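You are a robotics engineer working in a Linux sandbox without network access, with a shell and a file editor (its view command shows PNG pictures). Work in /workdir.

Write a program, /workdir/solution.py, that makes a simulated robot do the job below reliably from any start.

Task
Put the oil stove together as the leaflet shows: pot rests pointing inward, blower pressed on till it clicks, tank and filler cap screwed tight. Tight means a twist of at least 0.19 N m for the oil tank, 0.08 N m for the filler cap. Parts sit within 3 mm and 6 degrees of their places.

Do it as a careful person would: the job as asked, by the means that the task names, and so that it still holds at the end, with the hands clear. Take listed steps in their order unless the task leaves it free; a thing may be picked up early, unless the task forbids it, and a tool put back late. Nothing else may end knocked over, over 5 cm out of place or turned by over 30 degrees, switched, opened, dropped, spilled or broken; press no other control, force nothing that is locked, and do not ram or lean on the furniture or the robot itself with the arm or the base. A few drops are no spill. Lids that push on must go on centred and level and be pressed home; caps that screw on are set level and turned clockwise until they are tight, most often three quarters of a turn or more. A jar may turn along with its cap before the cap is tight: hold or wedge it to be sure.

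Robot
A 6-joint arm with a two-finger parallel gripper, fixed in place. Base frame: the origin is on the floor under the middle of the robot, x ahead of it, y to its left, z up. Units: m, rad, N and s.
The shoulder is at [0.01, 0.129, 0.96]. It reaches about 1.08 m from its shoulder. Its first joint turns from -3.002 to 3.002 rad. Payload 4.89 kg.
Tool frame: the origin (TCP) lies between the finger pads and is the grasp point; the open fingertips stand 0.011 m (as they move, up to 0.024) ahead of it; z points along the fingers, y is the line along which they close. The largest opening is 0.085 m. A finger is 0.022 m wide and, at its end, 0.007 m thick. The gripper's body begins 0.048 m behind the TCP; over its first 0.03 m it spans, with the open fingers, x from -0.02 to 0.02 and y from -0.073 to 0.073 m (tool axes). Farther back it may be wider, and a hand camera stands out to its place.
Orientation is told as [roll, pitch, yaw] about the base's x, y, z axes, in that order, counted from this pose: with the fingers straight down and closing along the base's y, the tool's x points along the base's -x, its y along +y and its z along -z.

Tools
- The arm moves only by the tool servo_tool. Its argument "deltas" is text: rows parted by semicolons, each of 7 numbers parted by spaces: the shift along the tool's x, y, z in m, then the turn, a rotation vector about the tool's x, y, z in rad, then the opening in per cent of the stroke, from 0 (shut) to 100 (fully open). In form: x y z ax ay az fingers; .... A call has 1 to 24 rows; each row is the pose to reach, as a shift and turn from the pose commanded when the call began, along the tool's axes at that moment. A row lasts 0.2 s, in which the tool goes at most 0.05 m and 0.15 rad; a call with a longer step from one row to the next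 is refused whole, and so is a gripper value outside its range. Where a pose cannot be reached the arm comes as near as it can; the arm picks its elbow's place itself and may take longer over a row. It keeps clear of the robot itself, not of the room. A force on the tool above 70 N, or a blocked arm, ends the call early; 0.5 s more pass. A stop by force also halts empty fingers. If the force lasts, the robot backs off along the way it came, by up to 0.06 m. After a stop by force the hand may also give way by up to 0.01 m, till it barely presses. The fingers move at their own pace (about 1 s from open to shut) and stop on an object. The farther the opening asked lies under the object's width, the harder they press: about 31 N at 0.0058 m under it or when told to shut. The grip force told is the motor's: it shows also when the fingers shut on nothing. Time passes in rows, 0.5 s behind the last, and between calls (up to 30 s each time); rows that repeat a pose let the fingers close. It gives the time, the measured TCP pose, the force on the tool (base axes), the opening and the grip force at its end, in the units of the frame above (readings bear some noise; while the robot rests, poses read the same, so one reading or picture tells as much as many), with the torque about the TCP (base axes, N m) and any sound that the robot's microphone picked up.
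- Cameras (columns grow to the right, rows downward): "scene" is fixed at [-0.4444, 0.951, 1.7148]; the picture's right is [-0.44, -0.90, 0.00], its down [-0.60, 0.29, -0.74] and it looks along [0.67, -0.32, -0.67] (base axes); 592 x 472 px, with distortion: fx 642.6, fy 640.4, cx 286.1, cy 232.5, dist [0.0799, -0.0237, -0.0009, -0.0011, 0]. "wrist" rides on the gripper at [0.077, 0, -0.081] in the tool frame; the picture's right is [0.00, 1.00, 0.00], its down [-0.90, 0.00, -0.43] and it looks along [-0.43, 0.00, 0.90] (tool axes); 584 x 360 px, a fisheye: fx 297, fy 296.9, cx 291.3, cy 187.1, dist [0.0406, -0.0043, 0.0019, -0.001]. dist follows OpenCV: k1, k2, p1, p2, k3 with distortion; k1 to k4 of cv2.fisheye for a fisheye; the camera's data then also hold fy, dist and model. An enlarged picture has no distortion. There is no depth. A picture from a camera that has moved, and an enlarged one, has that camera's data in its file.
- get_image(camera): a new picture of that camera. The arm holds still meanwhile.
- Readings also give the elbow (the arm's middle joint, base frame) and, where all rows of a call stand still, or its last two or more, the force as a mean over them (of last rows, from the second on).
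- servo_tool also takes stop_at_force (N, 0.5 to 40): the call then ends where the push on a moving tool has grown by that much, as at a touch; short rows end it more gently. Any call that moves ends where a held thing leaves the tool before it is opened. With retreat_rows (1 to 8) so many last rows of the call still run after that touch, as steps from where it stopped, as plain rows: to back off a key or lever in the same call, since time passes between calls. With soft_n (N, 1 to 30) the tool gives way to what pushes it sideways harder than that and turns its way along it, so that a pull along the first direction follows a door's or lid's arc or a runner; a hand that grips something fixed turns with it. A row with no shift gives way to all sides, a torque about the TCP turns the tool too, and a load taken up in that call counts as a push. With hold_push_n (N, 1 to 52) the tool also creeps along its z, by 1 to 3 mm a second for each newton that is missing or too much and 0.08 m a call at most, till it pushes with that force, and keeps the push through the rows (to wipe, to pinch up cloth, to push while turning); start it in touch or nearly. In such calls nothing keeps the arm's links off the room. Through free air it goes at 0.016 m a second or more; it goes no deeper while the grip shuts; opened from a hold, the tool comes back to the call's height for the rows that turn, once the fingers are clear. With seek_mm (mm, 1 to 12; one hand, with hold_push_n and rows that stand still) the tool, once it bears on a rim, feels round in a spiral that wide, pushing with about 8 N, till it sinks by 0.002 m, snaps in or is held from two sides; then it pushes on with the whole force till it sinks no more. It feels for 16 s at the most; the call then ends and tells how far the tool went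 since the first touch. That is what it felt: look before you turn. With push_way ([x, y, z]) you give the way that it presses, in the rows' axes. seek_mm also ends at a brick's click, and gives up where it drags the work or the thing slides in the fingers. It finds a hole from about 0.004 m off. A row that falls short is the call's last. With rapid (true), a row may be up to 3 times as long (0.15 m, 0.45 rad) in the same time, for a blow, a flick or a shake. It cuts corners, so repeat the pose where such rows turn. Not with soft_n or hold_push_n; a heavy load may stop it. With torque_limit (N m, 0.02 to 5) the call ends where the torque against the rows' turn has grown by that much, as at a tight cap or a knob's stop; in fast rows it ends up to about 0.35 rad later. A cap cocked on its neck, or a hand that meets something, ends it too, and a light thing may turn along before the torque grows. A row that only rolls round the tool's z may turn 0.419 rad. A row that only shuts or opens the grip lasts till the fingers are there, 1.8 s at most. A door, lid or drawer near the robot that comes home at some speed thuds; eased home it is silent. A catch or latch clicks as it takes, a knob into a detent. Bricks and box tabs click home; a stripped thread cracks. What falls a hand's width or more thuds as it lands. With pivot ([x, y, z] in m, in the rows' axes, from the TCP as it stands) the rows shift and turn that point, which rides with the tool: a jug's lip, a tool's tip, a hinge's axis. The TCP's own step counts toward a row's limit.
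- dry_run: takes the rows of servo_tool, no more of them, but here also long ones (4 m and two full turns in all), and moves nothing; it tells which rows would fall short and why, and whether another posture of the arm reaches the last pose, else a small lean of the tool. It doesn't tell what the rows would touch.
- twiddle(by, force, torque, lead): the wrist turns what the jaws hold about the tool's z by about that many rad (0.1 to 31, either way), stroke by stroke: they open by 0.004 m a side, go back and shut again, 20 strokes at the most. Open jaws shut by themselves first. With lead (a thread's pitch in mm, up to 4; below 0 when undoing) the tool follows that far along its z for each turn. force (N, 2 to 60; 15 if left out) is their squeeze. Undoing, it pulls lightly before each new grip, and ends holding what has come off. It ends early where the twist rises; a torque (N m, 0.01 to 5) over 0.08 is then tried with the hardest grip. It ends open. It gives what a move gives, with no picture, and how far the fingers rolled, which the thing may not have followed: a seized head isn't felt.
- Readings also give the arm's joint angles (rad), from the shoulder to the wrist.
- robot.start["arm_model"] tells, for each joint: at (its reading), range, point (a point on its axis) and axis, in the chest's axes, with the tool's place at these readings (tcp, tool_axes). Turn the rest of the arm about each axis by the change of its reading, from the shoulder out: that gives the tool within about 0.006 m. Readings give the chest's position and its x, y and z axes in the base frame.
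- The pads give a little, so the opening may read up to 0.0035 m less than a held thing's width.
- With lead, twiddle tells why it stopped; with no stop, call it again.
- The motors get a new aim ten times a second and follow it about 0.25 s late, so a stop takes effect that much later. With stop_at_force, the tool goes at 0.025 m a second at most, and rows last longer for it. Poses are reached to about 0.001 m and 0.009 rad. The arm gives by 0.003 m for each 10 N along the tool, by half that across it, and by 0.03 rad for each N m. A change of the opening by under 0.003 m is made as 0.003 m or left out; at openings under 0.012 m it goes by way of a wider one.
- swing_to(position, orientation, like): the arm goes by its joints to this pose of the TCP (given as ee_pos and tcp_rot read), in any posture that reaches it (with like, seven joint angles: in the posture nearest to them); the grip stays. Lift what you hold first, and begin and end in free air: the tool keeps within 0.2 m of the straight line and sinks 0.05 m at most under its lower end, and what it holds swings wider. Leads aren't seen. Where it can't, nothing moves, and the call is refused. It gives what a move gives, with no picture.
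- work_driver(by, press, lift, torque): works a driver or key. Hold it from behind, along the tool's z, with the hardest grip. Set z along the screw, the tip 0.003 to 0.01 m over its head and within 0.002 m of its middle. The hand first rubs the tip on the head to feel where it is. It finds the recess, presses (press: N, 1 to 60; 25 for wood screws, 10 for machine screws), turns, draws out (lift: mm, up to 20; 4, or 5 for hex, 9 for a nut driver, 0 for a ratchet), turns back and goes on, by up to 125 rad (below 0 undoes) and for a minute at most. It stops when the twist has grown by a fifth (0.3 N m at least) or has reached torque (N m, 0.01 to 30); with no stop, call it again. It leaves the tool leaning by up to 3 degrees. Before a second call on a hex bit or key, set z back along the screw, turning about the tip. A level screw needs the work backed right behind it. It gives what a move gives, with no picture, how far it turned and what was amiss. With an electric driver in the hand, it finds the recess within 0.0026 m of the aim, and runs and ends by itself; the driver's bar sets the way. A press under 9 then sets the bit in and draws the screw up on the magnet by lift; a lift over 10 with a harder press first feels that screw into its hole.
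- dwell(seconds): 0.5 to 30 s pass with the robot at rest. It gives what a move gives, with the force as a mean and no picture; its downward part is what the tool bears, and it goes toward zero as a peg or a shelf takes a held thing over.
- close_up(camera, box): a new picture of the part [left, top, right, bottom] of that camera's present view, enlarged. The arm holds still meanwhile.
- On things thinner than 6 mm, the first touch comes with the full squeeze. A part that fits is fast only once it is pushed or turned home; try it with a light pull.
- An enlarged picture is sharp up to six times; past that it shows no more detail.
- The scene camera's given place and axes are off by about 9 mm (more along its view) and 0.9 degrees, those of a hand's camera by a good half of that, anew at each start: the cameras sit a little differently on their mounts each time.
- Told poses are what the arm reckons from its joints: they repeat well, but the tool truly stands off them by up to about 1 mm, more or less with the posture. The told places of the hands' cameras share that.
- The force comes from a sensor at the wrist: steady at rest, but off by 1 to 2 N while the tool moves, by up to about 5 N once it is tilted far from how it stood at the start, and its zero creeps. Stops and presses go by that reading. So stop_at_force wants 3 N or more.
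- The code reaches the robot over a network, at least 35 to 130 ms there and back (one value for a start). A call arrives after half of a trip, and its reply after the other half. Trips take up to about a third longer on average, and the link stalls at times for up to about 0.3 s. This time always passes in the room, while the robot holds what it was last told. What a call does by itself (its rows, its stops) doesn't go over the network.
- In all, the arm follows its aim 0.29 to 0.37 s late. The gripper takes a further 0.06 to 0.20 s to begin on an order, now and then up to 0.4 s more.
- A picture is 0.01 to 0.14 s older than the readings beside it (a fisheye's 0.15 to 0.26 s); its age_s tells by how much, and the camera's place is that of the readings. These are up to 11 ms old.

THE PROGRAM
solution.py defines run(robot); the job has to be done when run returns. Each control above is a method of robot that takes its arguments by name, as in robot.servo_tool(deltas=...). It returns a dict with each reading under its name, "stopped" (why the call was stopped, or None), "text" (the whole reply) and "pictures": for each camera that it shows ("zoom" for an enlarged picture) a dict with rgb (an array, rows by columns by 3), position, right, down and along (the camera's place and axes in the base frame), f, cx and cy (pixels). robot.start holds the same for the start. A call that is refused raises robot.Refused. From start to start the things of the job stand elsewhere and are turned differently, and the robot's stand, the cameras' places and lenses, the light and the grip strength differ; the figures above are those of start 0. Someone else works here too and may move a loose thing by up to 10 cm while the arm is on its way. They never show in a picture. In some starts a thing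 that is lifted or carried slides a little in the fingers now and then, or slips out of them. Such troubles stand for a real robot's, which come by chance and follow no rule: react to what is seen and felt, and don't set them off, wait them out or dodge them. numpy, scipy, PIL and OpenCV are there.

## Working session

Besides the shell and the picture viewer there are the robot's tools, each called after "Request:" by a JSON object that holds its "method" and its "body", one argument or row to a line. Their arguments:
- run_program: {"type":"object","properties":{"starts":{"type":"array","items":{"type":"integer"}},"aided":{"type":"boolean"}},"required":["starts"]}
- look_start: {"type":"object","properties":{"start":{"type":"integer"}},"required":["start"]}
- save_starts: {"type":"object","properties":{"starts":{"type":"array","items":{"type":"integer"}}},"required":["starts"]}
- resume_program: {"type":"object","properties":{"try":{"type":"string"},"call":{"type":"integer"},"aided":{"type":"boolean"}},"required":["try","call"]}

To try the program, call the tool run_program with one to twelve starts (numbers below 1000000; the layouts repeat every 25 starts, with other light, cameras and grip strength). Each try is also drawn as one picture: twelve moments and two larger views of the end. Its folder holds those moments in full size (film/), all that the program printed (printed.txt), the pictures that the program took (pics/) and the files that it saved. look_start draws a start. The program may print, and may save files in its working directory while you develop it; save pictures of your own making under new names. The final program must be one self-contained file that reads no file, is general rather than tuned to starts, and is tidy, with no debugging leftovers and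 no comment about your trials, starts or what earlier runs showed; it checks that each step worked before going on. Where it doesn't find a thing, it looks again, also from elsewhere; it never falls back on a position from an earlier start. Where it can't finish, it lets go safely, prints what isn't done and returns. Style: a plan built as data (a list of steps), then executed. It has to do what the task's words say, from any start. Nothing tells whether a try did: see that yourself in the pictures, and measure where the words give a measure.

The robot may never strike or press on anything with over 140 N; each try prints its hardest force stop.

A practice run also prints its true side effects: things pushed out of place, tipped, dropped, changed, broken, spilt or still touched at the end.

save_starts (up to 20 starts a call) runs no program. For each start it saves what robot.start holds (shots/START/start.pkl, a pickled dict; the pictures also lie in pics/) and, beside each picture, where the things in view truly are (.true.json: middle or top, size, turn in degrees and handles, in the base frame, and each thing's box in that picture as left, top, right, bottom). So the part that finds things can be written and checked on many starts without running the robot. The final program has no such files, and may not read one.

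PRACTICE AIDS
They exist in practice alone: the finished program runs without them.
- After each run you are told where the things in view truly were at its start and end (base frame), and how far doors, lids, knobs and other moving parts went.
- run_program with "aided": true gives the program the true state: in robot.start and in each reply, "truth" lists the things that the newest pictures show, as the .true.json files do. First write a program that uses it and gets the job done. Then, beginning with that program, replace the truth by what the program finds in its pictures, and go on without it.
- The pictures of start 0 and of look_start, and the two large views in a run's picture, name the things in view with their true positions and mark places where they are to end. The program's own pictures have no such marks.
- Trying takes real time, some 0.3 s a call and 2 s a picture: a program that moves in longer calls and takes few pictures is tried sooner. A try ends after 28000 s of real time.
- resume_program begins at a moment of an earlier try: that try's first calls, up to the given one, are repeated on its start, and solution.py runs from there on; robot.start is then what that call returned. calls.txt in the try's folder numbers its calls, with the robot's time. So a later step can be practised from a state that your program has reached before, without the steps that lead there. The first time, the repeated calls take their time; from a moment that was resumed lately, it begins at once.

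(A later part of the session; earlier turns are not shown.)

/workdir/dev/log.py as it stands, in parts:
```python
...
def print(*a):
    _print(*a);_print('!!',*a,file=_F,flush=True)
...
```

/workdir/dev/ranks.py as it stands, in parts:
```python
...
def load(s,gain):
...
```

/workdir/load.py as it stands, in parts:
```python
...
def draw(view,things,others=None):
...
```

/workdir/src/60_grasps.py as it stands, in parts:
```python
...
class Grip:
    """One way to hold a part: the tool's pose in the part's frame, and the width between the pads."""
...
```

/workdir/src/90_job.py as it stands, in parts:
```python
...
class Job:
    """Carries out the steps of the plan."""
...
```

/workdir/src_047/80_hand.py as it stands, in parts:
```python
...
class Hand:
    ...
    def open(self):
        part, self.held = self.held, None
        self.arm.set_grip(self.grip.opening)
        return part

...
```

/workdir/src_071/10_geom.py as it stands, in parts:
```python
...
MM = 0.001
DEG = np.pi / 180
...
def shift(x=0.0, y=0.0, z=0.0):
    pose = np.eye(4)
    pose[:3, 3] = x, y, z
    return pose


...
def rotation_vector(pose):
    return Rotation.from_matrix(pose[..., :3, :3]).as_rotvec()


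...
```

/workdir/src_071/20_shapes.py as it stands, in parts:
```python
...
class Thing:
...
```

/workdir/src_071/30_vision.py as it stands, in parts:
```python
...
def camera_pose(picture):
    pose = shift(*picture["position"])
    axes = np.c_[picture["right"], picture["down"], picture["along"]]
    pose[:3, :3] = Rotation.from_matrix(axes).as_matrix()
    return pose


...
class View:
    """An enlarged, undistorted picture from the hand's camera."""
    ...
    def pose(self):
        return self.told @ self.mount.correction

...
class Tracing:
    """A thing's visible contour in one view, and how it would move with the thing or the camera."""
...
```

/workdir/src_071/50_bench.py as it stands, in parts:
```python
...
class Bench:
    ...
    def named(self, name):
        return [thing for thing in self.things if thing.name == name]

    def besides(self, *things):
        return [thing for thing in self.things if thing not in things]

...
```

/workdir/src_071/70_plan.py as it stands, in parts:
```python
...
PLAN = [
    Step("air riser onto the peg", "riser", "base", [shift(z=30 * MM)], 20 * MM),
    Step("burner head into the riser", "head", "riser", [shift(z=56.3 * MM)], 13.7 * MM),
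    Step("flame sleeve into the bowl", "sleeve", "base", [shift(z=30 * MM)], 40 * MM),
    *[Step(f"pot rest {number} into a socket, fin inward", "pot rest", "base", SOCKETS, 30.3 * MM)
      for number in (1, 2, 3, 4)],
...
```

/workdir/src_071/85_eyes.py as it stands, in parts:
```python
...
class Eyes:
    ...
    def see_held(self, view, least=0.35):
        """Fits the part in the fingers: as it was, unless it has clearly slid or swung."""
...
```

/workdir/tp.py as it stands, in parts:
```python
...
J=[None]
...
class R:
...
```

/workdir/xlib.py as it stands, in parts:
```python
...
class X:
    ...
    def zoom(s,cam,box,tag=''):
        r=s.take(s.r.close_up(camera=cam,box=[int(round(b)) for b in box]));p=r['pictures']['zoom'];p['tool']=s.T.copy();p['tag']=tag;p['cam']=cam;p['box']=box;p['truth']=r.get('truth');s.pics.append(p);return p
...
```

View /workdir/runs/073_start14101/film.png

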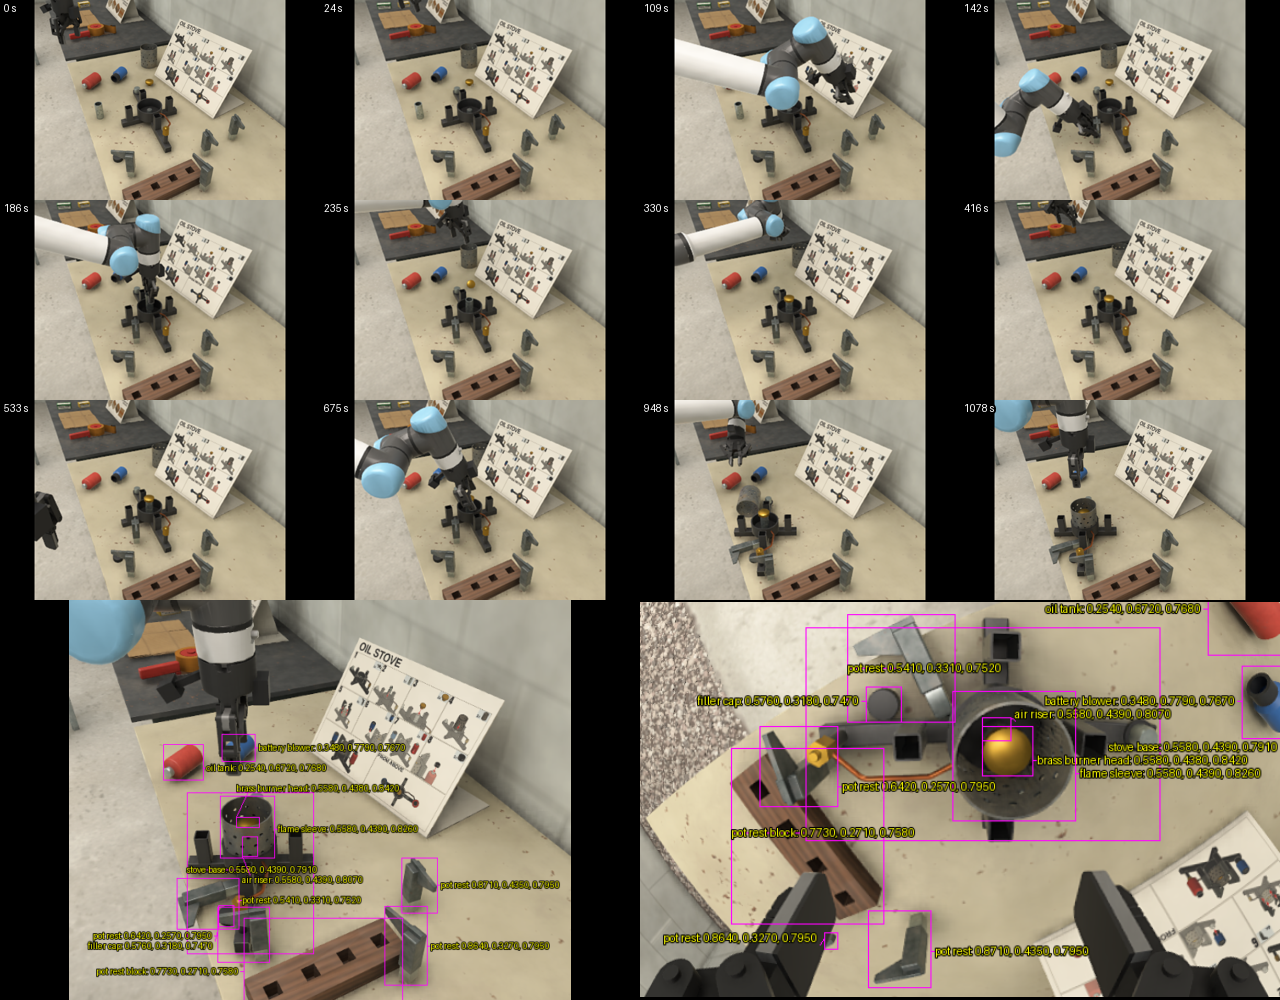

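```bash
cd /workdir; R=runs/073_start14101; awk '{t=$2+0} t>735 && t<900' $R/trace.txt | cut -c1-330; python - <<'E'
import cv2,numpy as np
ims=[cv2.resize(cv2.imread('/workdir/runs/073_start14101/o%03d.jpg'%i),(560,346)) for i in (7,8,9,10,11,12)]
cv2.imwrite('/workdir/v/far.png',np.vstack([np.hstack(ims[:3]),np.hstack(ims[3:])]))
E
```

```text
: 735.6 travel circle 11  <812.4 -102.5 955.8 mm -155.3 -52.7 -30.8 deg> err [-0.711 -0.237 0.334] 0.1deg [-0.1 -1.1 -0.3] [0.16 -0.02 0.02] 0.0846 
: 747.9 travel grasp 31  <501.2 909.2 954.8 mm -71.5 118.4 39.3 deg> err [1.94 0.365 -0.357] 0.2deg [0.5 -1.2 -0.1] [0.1 0.02 0.04] 0.046 
: 755.4 travel grasp 31 {'stop_at_force': 12} <434.0 947.6 886.2 mm -81.3 108.2 37.8 deg> err [0.364 -0.105 -0.126] 0.1deg [0.3 -1.5 0.5] [0.07 0.01 0.03] 0.046 
: 757.7 glide take 2 {'stop_at_force': 20} <432.9 948.7 886.5 mm -80.3 108.8 37.3 deg> err [0.207 -0.18 -0.393] 0.1deg [0.2 -1 0.3] [0.03 -0.01 0] 0.046 
: 760.4 creep take 10 {'stop_at_force': 6} <443.4 984.4 855.7 mm -80.3 108.8 37.3 deg> err [-0.296 -0.113 0.115] 0.1deg [0.2 -1 0.1] [0.04 -0.01 -0.01] 0.046 
: 762.0 shut take 1  <444.0 984.3 857.5 mm -80.0 108.8 37.5 deg> err [0.6 -0.1 1.8] 0.3deg [1.01 -0.85 1.8] [0.13 0.05 -0.02] 0.0043 
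: 764.1 lift lift 6 {'stop_at_force': 14} <443.7 984.8 880.0 mm -80.0 108.9 37.6 deg> err [-0.3 0.5 -2.5] 0.2deg [0.6 -1.2 -4.6] [0.13 0.18 0.03] 0.0043 
: 780.6 travel carry_over 50  <575.6 577.8 985.4 mm -48.0 122.9 22.3 deg> err [0.568 -0.0831 0.573] 0.4deg [-0.2 -2 -4.5] [0.29 0.1 0.12] 0.0035 
: 797.7 travel set_down 41  <473.5 535.6 847.0 mm 69.5 109.4 -34.2 deg> err [1.7 7.06 15.3] 2.9deg [7 6.7 31.4] [0.05 0.46 1.41] 0.0437 
: 803.0 travel set_down 5  <472.6 528.1 836.3 mm 71.7 106.9 -36.7 deg> err [0.802 -0.437 4.56] 1.4deg [6 5.6 40.6] [-0.9 -0.05 1.23] 0.0421 
: 807.5 glide come_down 2 {'stop_at_force': 20} <469.4 528.7 832.7 mm 71.9 106.7 -37.3 deg> err [-2.4 0.163 0.957] 1.6deg [-2.6 7 37.8] [-2.11 -0.67 0.77] 0.0425 
: 808.5 creep set_down 6 {'stop_at_force': 6} <469.5 531.8 834.6 mm 69.7 107.1 -36.2 deg> err [-2.3 3.26 23.9] 2.6deg [1.5 0.5 1.5] [-0.1 -0.04 1.06] 0.0371 stopped in row 2: the force on the tool changed by as much as was asked; the commanded pose now lies on the row's line, as far along as the tool got
: 810.0 creep set_down 41 {'stop_at_force': 4} <470.4 535.9 837.1 mm 67.7 107.5 -34.6 deg> err [-1.4 7.36 34.4] 4.4deg [7 4.4 -2.5] [0.09 -0.09 1.16] 0.0289 stopped in row 5: the force on the tool changed by as much as was asked; the commanded pose now lies on the row's line, as far along as the tool got
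: 812.0 loosen release 1  <470.3 536.0 837.0 mm 67.7 107.7 -34.6 deg> err [-0.1 0.1 -0.1] 0.2deg [1.8 -2.35 -3.2] [0.06 0.06 -0.01] 0.0269 
: 816.7 glide back_off 20 {'stop_at_force': 20} <437.2 600.9 884.4 mm 69.7 107.0 -36.0 deg> err [1.4 -1.73 -2.31] 2.1deg [2.3 -2.2 -2.4] [0.05 0.12 -0.1] 0.0269 
: 817.9 withdraw let_go 3  <427.0 623.0 900.8 mm 69.6 107.0 -36.0 deg> err [0.41 -0.505 -0.226] 0.1deg [1.8 -3 -2] [0.06 0.06 0.04] 0.0269 
: 819.8 withdraw let_go 6  <426.9 623.2 981.2 mm 69.7 107.0 -36.0 deg> err [-0.1 0.2 0.4] 0.1deg [2.1 -3.2 -2.8] [0 0.06 0] 0.0269 
: 821.4 let_go recover 1  <427.0 623.2 981.2 mm 69.6 106.9 -36.0 deg> err [0.1 0 0] 0.1deg [2.04 -3.16 -2.83] [-0.03 0.07 -0.02] 0.085 
: 826.7 travel circle 23  <446.0 499.4 996.6 mm -75.4 153.4 6.8 deg> err [0.082 -0.456 0.111] 0.1deg [0.2 -0.6 0.7] [0.08 0.05 0.02] 0.085 
: 830.9 travel circle 12  <516.1 446.9 981.0 mm -144.4 79.5 26.1 deg> err [-0.418 0.369 0.111] 0.3deg [0.8 0.4 1.1] [-0.11 0.05 0.05] 0.085 
: 835.5 travel circle 14  <506.6 578.5 995.2 mm 74.5 -151.7 7.5 deg> err [0.0756 0.103 0.442] 0.2deg [1.2 -0.3 0.2] [0.07 0.14 -0.01] 0.085 
: 839.8 travel circle 13  <376.6 554.6 980.8 mm 23.8 155.9 -1.1 deg> err [0.166 -0.0274 -0.0892] 0.3deg [0.5 -1.9 -0.3] [0.28 0.07 0.13] 0.085 
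: 857.3 travel circle 13  <585.5 526.2 1023.7 mm -65.2 157.7 5.4 deg> err [0.0773 -0.414 0.262] 0.3deg [-0.2 -1.1 0.1] [0.16 -0.05 0.02] 0.085 
: 861.5 travel circle 12  <634.0 479.1 1010.5 mm -138.5 88.0 25.1 deg> err [-0.104 0.0471 -0.938] 0.1deg [0.8 -0.2 1.3] [-0.03 0.04 0.03] 0.085 
: 866.1 travel circle 14  <630.6 571.7 1022.7 mm 65.0 -155.7 6.2 deg> err [-0.238 -0.449 0.594] 0.4deg [1.1 0.1 0.6] [0.01 0.12 0.03] 0.085 
: 870.5 travel circle 13  <537.9 575.4 1011.5 mm 34.1 153.7 -3.7 deg> err [0.167 0.231 0.0618] 0.4deg [0.5 -1.9 -1.1] [0.25 0.03 0.11] 0.085 
: 876.8 travel survey 21  <820.1 14.4 1098.0 mm -1.8 170.1 0.5 deg> err [0.0555 -0.973 -2.44] 0.3deg [1 -0.6 -0.4] [0.09 0.14 0.03] 0.085 
: 880.2 travel survey 8  <629.2 112.8 1100.5 mm -17.5 179.0 -0.2 deg> err [-0.0344 0.551 0.0607] 0.2deg [1.1 -0.4 0.2] [0.07 0.14 0.01] 0.085 
: 883.4 travel survey 7  <769.4 274.1 1100.4 mm -30.8 167.7 3.2 deg> err [0.438 -0.228 -0.0393] 0.6deg [-0.1 -1.2 0.2] [0.17 -0.02 0.04] 0.085 
: 886.7 travel survey 7  <556.0 298.7 1099.3 mm -48.4 173.2 -0.1 deg> err [-0.526 -1.4 -1.14] 0.2deg [1 -0.5 0.9] [0.09 0.13 0.02] 0.085 
: 890.1 travel survey 8  <631.5 500.6 1100.2 mm -60.4 159.7 4.9 deg> err [-0.893 0.405 -0.239] 0.4deg [0.2 -0.8 -0.1] [0.14 0.01 0.02] 0.085 
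: 893.2 travel survey 7  <424.0 451.7 1100.7 mm 77.8 -162.3 -0.0 deg> err [0.0466 -0.056 0.261] 0.1deg [0.9 -0.4 -0.4] [0.07 0.12 0.01] 0.085 
: 896.4 travel survey 7  <426.9 666.2 1100.0 mm -86.9 147.7 7.5 deg> err [0.091 0.469 -0.439] 0.2deg [0.8 -1.6 -0.3] [0.24 0.09 0.03] 0.085 
: 899.6 travel survey 7  <248.1 548.8 1100.1 mm 104.5 -146.6 -0.0 deg> err [0.593 -0.123 -0.339] 0.2deg [1.1 -0.9 0.2] [0.15 0.16 0.02] 0.085 
```

View /workdir/v/far.png

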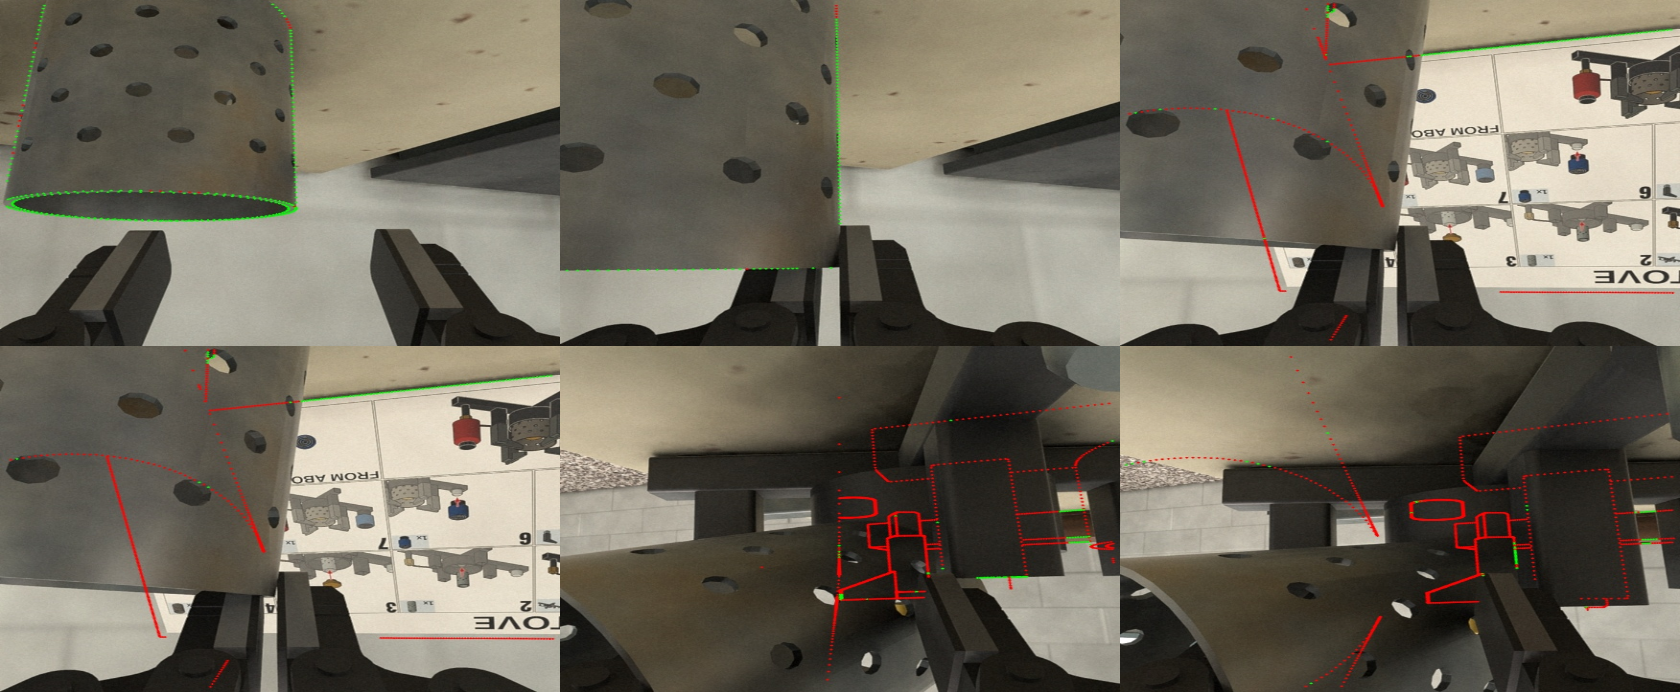

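```bash
cd /workdir; sed -n 1,260p src/30_vision.py; ls runs/073_start14101 runs/073_start14101/pics | head -100 | tr '\n' ' '
```

```text
# -------------------------------------------------------------------------------------- vision

SURE = 0.55  # the share of a thing's contour that has to be seen before it is believed


def camera_pose(picture):
    pose = shift(*picture["position"])
    axes = np.c_[picture["right"], picture["down"], picture["along"]]
    pose[:3, :3] = Rotation.from_matrix(axes).as_matrix()
    return pose


class Mount:
    """How the hand's camera really sits, as a correction to the pose that the robot tells."""

    def __init__(self):
        self.correction = np.eye(4)


class View:
    """An enlarged, undistorted picture from the hand's camera."""

    def __init__(self, picture, mount, tool, opening):
        self.rgb, self.mount, self.tool = picture["rgb"], mount, tool
        self.told, self.focal = camera_pose(picture), picture["f"]
        self.middle = np.array([picture["cx"], picture["cy"]]) - 0.5
        self.fingers = hand_spheres(opening)[0]
        self.light = np.uint16(65535 * cv2.GaussianBlur((np.float32(self.rgb) / 255) ** 2.2, (0, 0), 0.7))

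    @property
    def pose(self):
        return self.told @ self.mount.correction

    def project(self, points):
        local = apply(inv(self.pose), points)
        return self.focal * local[..., :2] / np.maximum(local[..., 2:], 1e-3) + self.middle

    def clear(self):
        """The pixels that the fingers leave free."""
        mask = np.ones(self.rgb.shape[:2], np.uint8)
        centres = apply(self.tool, self.fingers[:, :3])
        depths = apply(inv(self.pose), centres)[:, 2]
        for pixel, depth, radius in zip(self.project(centres), depths, self.fingers[:, 3]):
            if depth > 0.04:
                cv2.circle(mask, tuple(pixel.astype(int)), int(self.focal * (1.15 * radius + 4 * MM) / depth), 0, -1)
        return mask

    def frames(self, points):
        pixels = self.project(points)
        return ((pixels > 6) & (pixels < np.array(self.rgb.shape[1::-1]) - 7)).all(axis=1)

    def shows(self, points, blockers):
        """Which points are in the picture, and hidden neither by the fingers nor by a blocker."""
        shown, eye = self.frames(points), self.pose[:3, 3]
        lengths = norm(points - eye, axis=1, keepdims=True)
        spheres = apply(self.tool, self.fingers[:, :3]) - eye
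        along = (points - eye) / lengths @ spheres.T
        grazing = np.sum(spheres ** 2, axis=1) - along ** 2 < (self.fingers[:, 3] + 2 * MM) ** 2
        shown &= ~(grazing & (along < lengths + 8 * MM)).any(axis=1)
        for blocker in blockers:
            back = inv(blocker.pose)
            shown[shown] = ~blocker.shape.hides(apply(back, eye), apply(back, points[shown]))
        return shown

    def edges_across(self, pixels, normals, reach):
        """Strength (0 to 1) and exact offset of the edges met along each normal, pixel by pixel."""
        offsets = np.arange(-reach - 2, reach + 3)
        lines = pixels[:, None] + normals[:, None] * offsets[:, None]
        tangents = normals[:, None, ::-1] * [1, -1]
        strips = [cv2.remap(self.light, (lines + side * tangents).astype(np.float32), None, cv2.INTER_LINEAR,
                            borderMode=cv2.BORDER_REPLICATE) / np.float32(65535) for side in (-2, 0, 2)]
        mean = sum(strips) / 3
        steps = mean[:, 2:] - mean[:, :-2]
        scale = 116 / (mean[:, 1:-1] + 0.002) ** 0.55
        across = norm(steps * scale, axis=2)[:, 1:-1]
        aslant = norm((strips[2] - strips[0])[:, 1:-1] * scale, axis=2)[:, 1:-1]
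        slope = norm(steps, axis=2)
        before, here, after = slope[:, :-2], slope[:, 1:-1], slope[:, 2:]
        contrast = np.maximum(across - 0.7 * aslant - 2.5, 0)
        strength = ((here >= before) & (here > after)) * contrast / (contrast + 7)
        nudge = np.clip(0.5 * (before - after) / np.minimum(before - 2 * here + after, -1e-9), -0.5, 0.5)
        return strength, offsets[2:-2] + nudge


class Tracing:
    """A thing's visible contour in one view, and how it would move with the thing or the camera."""

    def __init__(self, thing, view, others, budget):
        shape = thing.shape
        chosen = shape.contours(apply(inv(thing.pose), view.pose[:3, 3]))
        chosen = chosen[view.frames(apply(thing.pose, shape.edge_points[chosen]))]
        chosen = chosen[::len(chosen) // (2 * budget) + 1]
        chosen = chosen[view.shows(apply(thing.pose, shape.edge_points[chosen]), [thing, *others])]
        self.thing, self.view = thing, view
        self.points, self.ways = shape.edge_points[chosen], shape.edge_ways[chosen]

    def update(self, frame):
        """Projects the contour; the rates are pixels along the normal per unit of each freedom."""
        view, pose = self.view, self.thing.pose
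        points = apply(pose, self.points)
        self.pixels = view.project(points)
        tangents = view.project(apply(pose, self.points + 0.01 * self.ways)) - self.pixels
        self.normals = tangents[:, ::-1] * [1, -1] / (norm(tangents, axis=1, keepdims=True) + 1e-12)
        local = apply(inv(view.pose), points)
        pull = np.c_[view.focal * self.normals, -np.sum(self.normals * (self.pixels - view.middle), axis=1)]
        pull /= local[:, 2:]
        self.camera_rates = -np.c_[pull, np.cross(local, pull)]
        pull = pull @ view.pose[:3, :3].T @ frame[:3, :3]
        self.rates = np.c_[pull, np.cross(apply(inv(frame), points), pull)]
        self.per_mm = view.focal * MM / np.median(local[:, 2])

    def match(self, window):
        """Offset to the likeliest edge within about the window (pixels), and its weight."""
        strength, offsets = self.view.edges_across(self.pixels, self.normals, int(2 * window) + 1)
        rows, best = np.arange(len(offsets)), np.argmax(strength * np.exp(-0.5 * (offsets / window) ** 2), axis=1)
        return offsets[rows, best], strength[rows, best]


def best_guess(tracings, spread):
    """Searches the whole spread for the shift and turn that puts the contours on edges."""
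    rates = np.vstack([tracing.rates for tracing in tracings]) * spread
    scatter = np.sqrt(np.mean(np.sum(rates ** 2, axis=1)))
    reach = int(np.clip(3 * scatter, 4, 110))
    strength = np.vstack([t.view.edges_across(t.pixels, t.normals, reach)[0] for t in tracings])
    pick = slice(None, None, len(rates) // 450 + 1)
    rates, strength = rates[pick], np.pad(strength[pick], ((0, 0), (1, 1)))
    rows, dice = np.arange(len(rates)), np.random.default_rng(0)
    leaders = np.zeros((1, 6))
    for width in (1.0, 0.4, 0.18, 0.08):
        blur = max(0.8, 0.15 * scatter * width)
        soft = cv2.GaussianBlur(maximum_filter(strength, (1, 2 * int(blur) + 1)), (2 * int(3 * blur) + 1, 1), blur)
        guesses = np.vstack([leaders, leaders[dice.integers(len(leaders), size=2500)]
                             + 1.2 * width * dice.normal(size=(2500, 6))])
        columns = np.clip(np.rint(guesses @ rates.T).astype(int) + reach + 1, 0, 2 * reach + 2)
        merit = soft[rows, columns].mean(axis=1) - 0.002 * np.sum(guesses ** 2, axis=1)
        leaders = guesses[np.argsort(-merit)[:int(40 * width) + 2]]
    return leaders[0] * spread


def fit(thing, views, others, spread, frame=None, camera_spread=None):
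    """Moves a thing onto its edges in the views; returns the share of its contour that was found.

    The spread is how far it may be off along and about the frame's axes (by default the room's
    axes, at its middle).  With a camera spread, the camera's mount is corrected as well.
    """
    frame = shift(*thing.centre) if frame is None else frame
    spread = np.r_[spread, np.full(6, 1e-9) if camera_spread is None else camera_spread]
    total, budget = np.zeros(12), 500 // min(len(views), 4)

    def trace():
        tracings = [Tracing(thing, view, others, budget) for view in views]
        return [tracing for tracing in tracings if len(tracing.points) >= 12]

    def move(step):
        thing.pose = frame @ shift(*step[:3]) @ turn(*step[3:6]) @ inv(frame) @ thing.pose
        views[0].mount.correction = views[0].mount.correction @ shift(*step[6:9]) @ turn(*step[9:])
        total[:] += step

    tracings = trace()
    if not tracings:
        return 0.0
    for tracing in tracings:
        tracing.update(frame)
    move(np.r_[best_guess(tracings, spread[:6]), np.zeros(6)])
    tracings = trace()
    if not tracings:
        return 0.0
    for width in (2, 1.5, 1, 0.7, 0.5, 0.4) if camera_spread is None else (5, 5, 4, 3, 3, 2, 2, 1.5, 1, 1, 0.7, 0.7):
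        rates, offsets, weights, windows = [], [], [], []
        for tracing in tracings:
            tracing.update(frame)
            window = max(width * tracing.per_mm, 1 + width / 2)
            offset, strength = tracing.match(window)
            rates.append(np.c_[tracing.rates, tracing.camera_rates] * spread)
            offsets.append(offset)
            weights.append(strength * 30 / max(len(offset), 60) / max(0.1 * tracing.per_mm, 0.3) ** 2)
            windows.append(np.full(len(offset), window))
        rates, offsets, weights, windows = map(np.concatenate, (rates, offsets, weights, windows))
        step = np.zeros(12)
        for _ in range(5):
            robust = rates.T * weights / (1 + (2 * (offsets - rates @ step) / windows) ** 2) ** 2
            step = np.linalg.solve(robust @ rates + np.eye(12), robust @ offsets - total / spread)
        move(step * spread)
    found = (weights > 0) * np.minimum(1, 2 * np.concatenate([t.match(2.0)[1] for t in tracings]))
    return float(np.sum(found * (abs(offsets - rates @ step) < 1.2 * windows)) / max(len(found), 120))


def tints(view):
    """Redness, blueness and brightness of each pixel, on a log scale."""
    logs = np.log(cv2.GaussianBlur(view.rgb.astype(np.float32), (0, 0), 1) + 8)
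    return np.dstack([logs[..., 0] - logs[..., 1], logs[..., 2] - logs[..., 1], logs[..., 1]])


def bench_hue(views):
    """Redness and blueness of the bench top, which is the yellowest large area in the views."""
    pixels = np.vstack([tints(view)[::4, ::4].reshape(-1, 3) for view in views])
    pixels = pixels[pixels[:, 2] > 4.5]
    return np.median(pixels[abs(pixels[:, 1] - np.percentile(pixels[:, 1], 18)) < 0.025, :2], axis=0)


def paint_maps(view, hue):
    """For each paint, how much each pixel looks like it; colours count relative to the bench's."""
    red, blue, bright = np.moveaxis(tints(view) - np.float32([*hue, 0]), 2, 0)
    alike = (abs(red) < 0.03) & (abs(blue) < 0.035) & (bright > 4.3)
    bright = bright - (np.median(bright[alike]) if alike.mean() > 0.03 else 5.2)

    def above(value, level, softness):
        return np.clip(0.5 + (value - level) / softness, 0, 1)

    def broad(image):
        return cv2.morphologyEx(np.float32(image), cv2.MORPH_OPEN, np.ones((7, 7), np.uint8))

    tinted = above(red, -0.027, 0.025) * above(-red, -0.11, 0.05) * above(-abs(blue + 0.015), -0.055, 0.02)
    tinted *= above(bright, -0.5, 0.25)
    glare = above(cv2.blur(np.float32(view.rgb), (3, 3)), np.array([243, 243, 195]), 8).min(axis=2)
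    bench, bench_or_glare = broad(tinted), broad(np.maximum(tinted, glare))
    neutral = above(-red, -0.06, 0.05) * above(red, -0.2, 0.1) * above(-abs(blue - 0.07), -0.2, 0.1) * (1 - bench)
    paper = neutral * above(bright, -0.2, 0.3)
    return {"bench": bench, "bench or glare": bench_or_glare, "grey": neutral - 0.6 * paper, "paper": paper,
            "red": above(red, 0.38, 0.1) * above(blue, -0.25, 0.1),
            "blue": above(blue, 0.33, 0.1), "brass": above(-blue, 0.3, 0.2) * above(-red, -0.4, 0.1),
            "wood": above(-abs(red - 0.2), -0.12, 0.05) * above(-abs(blue), -0.2, 0.1)}


def largest_patch(image):
    """The mask of the largest connected bright area."""
    _, patches, sizes, _ = cv2.connectedComponentsWithStats(np.uint8(image > 0.5))
    return np.uint8(patches == np.argmax(np.r_[0, sizes[1:, cv2.CC_STAT_AREA]]))


class Carving:
    """The room just over the bench as cells, carved away wherever a view sees bench behind them."""

    CELL, LAYER, LAYERS, BORDER = 4 * MM, 8 * MM, 14, 60 * MM

    def __init__(self, views, hue, bench_z):
        stations = np.array([view.tool[:2, 3] for view in views])
        self.low, self.bench_z = stations.min(axis=0) - 0.4, bench_z
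        size = tuple(np.ceil((np.ptp(stations, axis=0) + 0.8) / self.CELL).astype(int))
        cells = (self.LAYERS, size[1], size[0])
        sums, barest = {}, {name: np.zeros(cells, np.float32) for name in ("bench", "bench or glare")}
        for view in views:
            clear = view.clear()
            maps = {name: np.float32(value * clear) for name, value in {"seen": 1, **paint_maps(view, hue)}.items()}
            lens = np.array([[view.focal, 0, view.middle[0]], [0, view.focal, view.middle[1]], [0, 0, 1]])
            for layer in range(self.LAYERS):
                plane = inv(view.pose) @ shift(*self.low, bench_z + (layer + 0.5) * self.LAYER)
                plane = plane[:3, [0, 1, 3]] * [self.CELL, self.CELL, 1]
                ahead = np.add.outer(plane[2, 1] * np.arange(size[1]), plane[2, 0] * np.arange(size[0])) > -plane[2, 2]
                for name, image in maps.items():
                    spread = ahead * cv2.warpPerspective(image, lens @ plane, size,
                                                         flags=cv2.INTER_LINEAR | cv2.WARP_INVERSE_MAP)
                    if name not in sums:
                        sums[name] = np.zeros(cells, np.float32)
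                    sums[name][layer] += spread
                    if name in barest:
                        barest[name][layer] = np.maximum(barest[name][layer], spread)
        seen = np.maximum(sums.pop("seen"), 1.5)
        self.top = largest_patch(barest["bench"][0])
runs/073_start14101: calls.txt far.pkl film film.png log.txt o001.jpg o002.jpg o003.jpg o004.jpg o005.jpg o006.jpg o007.jpg o008.jpg o009.jpg o010.jpg o011.jpg o012.jpg o013.jpg o014.jpg o015.jpg o016.jpg o017.jpg o018.jpg o019.jpg o020.jpg o021.jpg o022.jpg o023.jpg o024.jpg o025.jpg o026.jpg o027.jpg o028.jpg o029.jpg o030.jpg o031.jpg o032.jpg o033.jpg pics printed.txt solution.py state2.pkl trace.txt  runs/073_start14101/pics: 239_zoom.json 239_zoom.png 242_zoom.json 242_zoom.png 245_zoom.json 245_zoom.png 248_zoom.json 248_zoom.png 252_zoom.json 252_zoom.png 255_zoom.json 255_zoom.png 258_zoom.json 258_zoom.png 261_zoom.json 261_zoom.png 264_zoom.json 264_zoom.png 268_zoom.json 268_zoom.png 271_zoom.json 271_zoom.png 274_zoom.json 274_zoom.png 277_zoom.json 277_zoom.png 280_zoom.json 280_zoom.png 284_zoom.json 284_zoom.png 288_zoom.json 288_zoom.png 291_zoom.json 291_zoom.png 294_zoom.json 294_zoom.png 297_zoom.json 297_zoom.png 300_zoom.json 300_zoom.png 303_zoom.json 303_zoom.png 306_zoom.json 306_zoom.png 309_zoom.json 309_zoom.png 312_zoom.json 312_zoom.png 316_zoom.json 316_zoom.png 319_zoom.json 319_zoom.png 322_zoom.json 322_zoom.png 
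```

```bash
cd /workdir; grep -n close_up runs/073_start14101/calls.txt | tail -32 | head -14 | tr '\n' ';'; cat runs/073_start14101/pics/239_zoom.json | head -c 600; grep -n "held" runs/073_start14101/log.txt | sed -n 2p | cut -c200-; cat te.py | head -30
```

```text
401:401 836.5 s close_up;404:404 840.9 s close_up;407:407 858.4 s close_up;410:410 862.6 s close_up;413:413 867.2 s close_up;416:416 871.6 s close_up;419:419 877.9 s close_up;422:422 881.3 s close_up;425:425 884.5 s close_up;428:428 887.8 s close_up;431:431 891.1 s close_up;434:434 894.3 s close_up;437:437 897.5 s close_up;440:440 900.7 s close_up;{"position": [0.7113, 0.1554, 1.1651], "right": [-0.2308, 0.973, 0.0039], "down": [0.7909, 0.1853, 0.5832], "along": [0.5667, 0.1377, -0.8124], "f": 364.1, "cx": 290.3, "cy": 398.0, "age_s": 0.194}.6 -0.7 6.2 mm 0.8 94.5 0.3 deg> #9
# offline: how many carrying rows run near the bench's edge
import sys,os
exec(open('/workdir/tp.py').read().split("if __name__")[0])
TRIES=2
RUN={}
for d in sorted(glob.glob('runs/0[34]*')):
    if os.path.exists(d+'/state0.pkl') and d>='runs/035': RUN[int(d.split('start')[1])%25]=d
def sim(s):
    j=make(s);S=pickle.load(open(RUN[s]+'/state0.pkl','rb'));j.bench.inner=S['inner']
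    hull=cv2.convexHull(S['inner'].astype(np.float32));f=j.arm.follow;j.ex=[]
    def follow(poses,**o):
        if j.hand.held and len(poses)>3 and sys._getframe(2).f_code.co_name=='travel':
            P=np.array(poses)@inv(j.hand.grip.tool);c=P@np.r_[j.hand.held.shape.centre,1]
            e=np.array([1000*cv2.pointPolygonTest(hull,(float(p[0]),float(p[1])),True)+60 for p in c])
            h=np.array([apply(p,j.hand.held.shape.corners)[:,2].min()-j.bench.z for p in P])*1000
            j.ex.append((j.hand.held.name,len(e),int((e<70).sum()),int((e<100).sum()),int(e[0]),int(e.min()),int(h[e<100].max()) if (e<100).any() else 0,int((h>60).sum())))
        f(poses,**o)
    j.arm.follow=follow
    ok=[j.do(st) for st in PLAN];j.finish()
    print(s,all(ok),'rows',sum(e[1] for e in j.ex),'n70',sum(e[2] for e in j.ex),'n100',sum(e[3] for e in j.ex),'high',sum(e[7] for e in j.ex),' '.join('%s[%d:%d/%d e%d>%d h%d]'%(e[0][:2],*e[1:7]) for e in j.ex if e[3]),flush=True)
for s in map(int,sys.argv[1:]):
    if s in RUN: sim(s)
    else: print(s,'no run')
```

```bash
cd /workdir; python - <<'E'
import json,glob
fs={}
for f in glob.glob('/workdir/runs/07*/pics/*zoom.json'):
    j=json.load(open(f));fs.setdefault((f.split('/')[3],j['f'],j['cx'],j['cy']),0)
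print([k for k in fs if '14101' in k[0]])
E
ls runs/071_start14101/pics | tr '\n' ' '; cat > tx.py <<'E'
exec(open('/workdir/tp.py').read().split("if __name__")[0])
S=pickle.load(open('runs/073_start14101/far.pkl','rb'))
def P(*v): 
    p=shift(*np.array(v[:3])*MM);p[:3,:3]=Rotation.from_rotvec(np.array(v[3:])*DEG).as_matrix();return p
r=R();r.start=S['start'];j=Job(r);j.txt=[];J[0]=j
j.bench.things=[Thing(t[0],t[1],None if t[2] is None else PLAN[t[2]],*t[3:]) for t in S['things']];j.bench.z=S['z'];j.eyes.mount.correction=S['mount']
cam=inv(j.arm.pose)@camera_pose(S['start']['pictures']['wrist'])
def view(n,tool,op):
    c=tool@cam;rgb=cv2.imread('runs/073_start14101/o%03d.jpg'%n)
    m=np.uint8(((rgb[...,2]>150)&(rgb[...,1]<90)&(rgb[...,0]<90))|((rgb[...,1]>150)&(rgb[...,2]<100)&(rgb[...,0]<100)))
    rgb=cv2.inpaint(rgb,cv2.dilate(m,np.ones((3,3),np.uint8)),2,cv2.INPAINT_TELEA)[...,::-1].copy()
    return View(dict(rgb=rgb,position=c[:3,3],right=c[:3,0],down=c[:3,1],along=c[:3,2],**ZOOM),j.eyes.mount,tool,op)
E
```

```text
[('073_start14101', 364.1, 290.3, 398.0), ('073_start14101', 532.2, 290.2, 306.9), ('071_start14101', 532.2, 290.2, 306.9), ('071_start14101', 364.1, 290.3, 398.0)]
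000_scene.json 000_scene.png 000_wrist.json 000_wrist.png 004_zoom.json 004_zoom.png 007_zoom.json 007_zoom.png 011_zoom.json 011_zoom.png 014_zoom.json 014_zoom.png 018_zoom.json 018_zoom.png 021_zoom.json 021_zoom.png 025_zoom.json 025_zoom.png 028_zoom.json 028_zoom.png 032_zoom.json 032_zoom.png 036_zoom.json 036_zoom.png 040_zoom.json 040_zoom.png 043_zoom.json 043_zoom.png 047_zoom.json 047_zoom.png 051_zoom.json 051_zoom.png 054_zoom.json 054_zoom.png 061_zoom.json 061_zoom.png 068_zoom.json 068_zoom.png 073_zoom.json 073_zoom.png 081_zoom.json 081_zoom.png 088_zoom.json 088_zoom.png 095_zoom.json 095_zoom.png 098_zoom.json 098_zoom.png 103_zoom.json 103_zoom.png 110_zoom.json 110_zoom.png 116_zoom.json 116_zoom.png 123_zoom.json 123_zoom.png 131_zoom.json 131_zoom.png 134_zoom.json 134_zoom.png 137_zoom.json 137_zoom.png 141_zoom.json 141_zoom.png 146_zoom.json 146_zoom.png 152_zoom.json 152_zoom.png 157_zoom.json 157_zoom.png 161_zoom.json 161_zoom.png 170_zoom.json 170_zoom.png 176_zoom.json 176_zoom.png 183_zoom.json 183_zoom.png 187_zoom.json 187_zoom.png 190_zoom.json 190_zoom.png 193_zoom.json 193_zoom.png 197_zoom.json 197_zoom.png 199_zoom.json 199_zoom.png 201_zoom.json 201_zoom.png 204_zoom.json 204_zoom.png 216_zoom.json 216_zoom.png 220_zoom.json 220_zoom.png 223_zoom.json 223_zoom.png 226_zoom.json 226_zoom.png 233_zoom.json 233_zoom.png 236_zoom.json 236_zoom.png 239_zoom.json 239_zoom.png 242_zoom.json 242_zoom.png 249_zoom.json 249_zoom.png 252_zoom.json 252_zoom.png 255_zoom.json 255_zoom.png 258_zoom.json 258_zoom.png 265_zoom.json 265_zoom.png 268_zoom.json 268_zoom.png 271_zoom.json 271_zoom.png 274_zoom.json 274_zoom.png 280_zoom.json 280_zoom.png 284_zoom.json 284_zoom.png 287_zoom.json 287_zoom.png 290_zoom.json 290_zoom.png 296_zoom.json 296_zoom.png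 299_zoom.json 299_zoom.png 303_zoom.json 303_zoom.png 306_zoom.json 306_zoom.png 312_zoom.json 312_zoom.png 315_zoom.json 315_zoom.png 318_zoom.json 318_zoom.png 322_zoom.json 322_zoom.png 328_zoom.json 328_zoom.png 331_zoom.json 331_zoom.png 334_zoom.json 334_zoom.png 337_zoom.json 337_zoom.png 344_zoom.json 344_zoom.png 347_zoom.json 347_zoom.png 350_zoom.json 350_zoom.png 353_zoom.json 353_zoom.png 359_zoom.json 359_zoom.png 363_zoom.json 363_zoom.png 366_zoom.json 366_zoom.png 369_zoom.json 369_zoom.png 375_zoom.json 375_zoom.png 378_zoom.json 378_zoom.png 381_zoom.json 381_zoom.png 385_zoom.json 385_zoom.png 
```

```bash
cd /workdir; ls runs/073_start14101/pics | grep png | tr '\n' ' '; grep -n close_up runs/073_start14101/calls.txt | awk '{t=$2+0} t>735 && t<830' | tr '\n' ';'; grep -c close_up runs/073_start14101/calls.txt;  grep close_up runs/073_start14101/calls.txt | awk '{t=$2+0} t>735' | wc -l
```

```text
239_zoom.png 242_zoom.png 245_zoom.png 248_zoom.png 252_zoom.png 255_zoom.png 258_zoom.png 261_zoom.png 264_zoom.png 268_zoom.png 271_zoom.png 274_zoom.png 277_zoom.png 280_zoom.png 284_zoom.png 288_zoom.png 291_zoom.png 294_zoom.png 297_zoom.png 300_zoom.png 303_zoom.png 306_zoom.png 309_zoom.png 312_zoom.png 316_zoom.png 319_zoom.png 322_zoom.png 326_zoom.png 329_zoom.png 332_zoom.png 335_zoom.png 338_zoom.png 341_zoom.png 346_zoom.png 349_zoom.png 352_zoom.png 355_zoom.png 358_zoom.png 361_zoom.png 366_zoom.png 369_zoom.png 372_zoom.png 375_zoom.png 378_zoom.png 381_zoom.png 385_zoom.png 388_zoom.png 391_zoom.png 394_zoom.png 397_zoom.png 400_zoom.png 407_zoom.png 413_zoom.png 418_zoom.png 420_zoom.png 425_zoom.png 428_zoom.png 439_zoom.png 442_zoom.png 446_zoom.png 449_zoom.png 452_zoom.png 455_zoom.png 458_zoom.png 461_zoom.png 464_zoom.png 468_zoom.png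 471_zoom.png 474_zoom.png 477_zoom.png 480_zoom.png 483_zoom.png 486_zoom.png 489_zoom.png 492_zoom.png 495_zoom.png 498_zoom.png 503_zoom.png 510_zoom.png 515_zoom.png 517_zoom.png 520_zoom.png 532_zoom.png 535_zoom.png 538_zoom.png 541_zoom.png 546_zoom.png 552_zoom.png 555_zoom.png 560_zoom.png 569_zoom.png 358:358 736.6 s close_up;364:364 756.5 s close_up;370:370 765.2 s close_up;375:375 781.7 s close_up;377:377 786.5 s close_up;381:381 798.8 s close_up;384:384 804.1 s close_up;395:395 827.8 s close_up;139
41
```

```bash
cd /workdir; cat > tx.py <<'E'
exec(open('/workdir/tp.py').read().split("if __name__")[0])
S=pickle.load(open('runs/073_start14101/far.pkl','rb'))
def P(*v): 
    p=shift(*np.array(v[:3])*MM);p[:3,:3]=Rotation.from_rotvec(np.array(v[3:])*DEG).as_matrix();return p
r=R();r.start=S['start'];j=Job(r);j.txt=[];J[0]=j;j.eyes.mount.correction=S['mount']
j.bench.things=[Thing(t[0],t[1],None if t[2] is None else PLAN[t[2]],*t[3:]) for t in S['things']];j.bench.z=S['z']
cam=inv(j.arm.pose)@camera_pose(S['start']['pictures']['wrist'])
def view(n,op):
    f='runs/073_start14101/pics/%d_zoom'%n;d=json.load(open(f+'.json'));d['rgb']=cv2.imread(f+'.png')[...,::-1].copy()
    j.arm.pose=camera_pose(d)@inv(cam)
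    return View(d,j.eyes.mount,j.arm.pose,op)
def log(*a,view=None):
    print(*[('<%s %s>'%(np.round(x[:3,3]/MM,1),np.round(rotation_vector(x)/DEG,1)) if getattr(x,'shape',0)==(4,4) else np.round(x,2) if isinstance(x,np.ndarray) else x) for x in a])
sl=j.bench.named('sleeve')[0];ims=[]
for n in (413,418):
    v=view(n,.004)
    if n==413: j.hand.held=sl;j.hand.grip=Grip('sleeve',P(-7.8,43.2,116.4,0,130.3,0),.005)
    sl.pose=j.arm.pose@inv(j.hand.grip.tool)
    ims.append(draw(v,[sl],j.bench.things))
    try: j.eyes.see_held(v)
    except Setback as e: print(e)
    print(len(Tracing(sl,v,j.bench.besides(sl),500).points))
    ims.append(draw(v,[sl],j.bench.things))
cv2.imwrite('v/far2.png',np.vstack([np.hstack(ims[:2]),np.hstack(ims[2:])]))
E
python tx.py
```

```text
held [0.77 0.77 0.77 0.77 0.78] <[-0.  0. -0.] [-0.  0.  0.]>
97
held [0.27 0.34 0.35 0.42 0.34 0.2  0.16 0.25 0.35 0.35 0.29 0.18 0.25 0.26 0.25 0.15 0.35 0.35 0.39 0.38 0.24 0.18 0.53 0.17 0.16 0.21 0.34 0.31 0.32 0.25 0.54 0.71] <[15.2  0.8 25.8] [ 0.2 90.5  0.7]>
118
```

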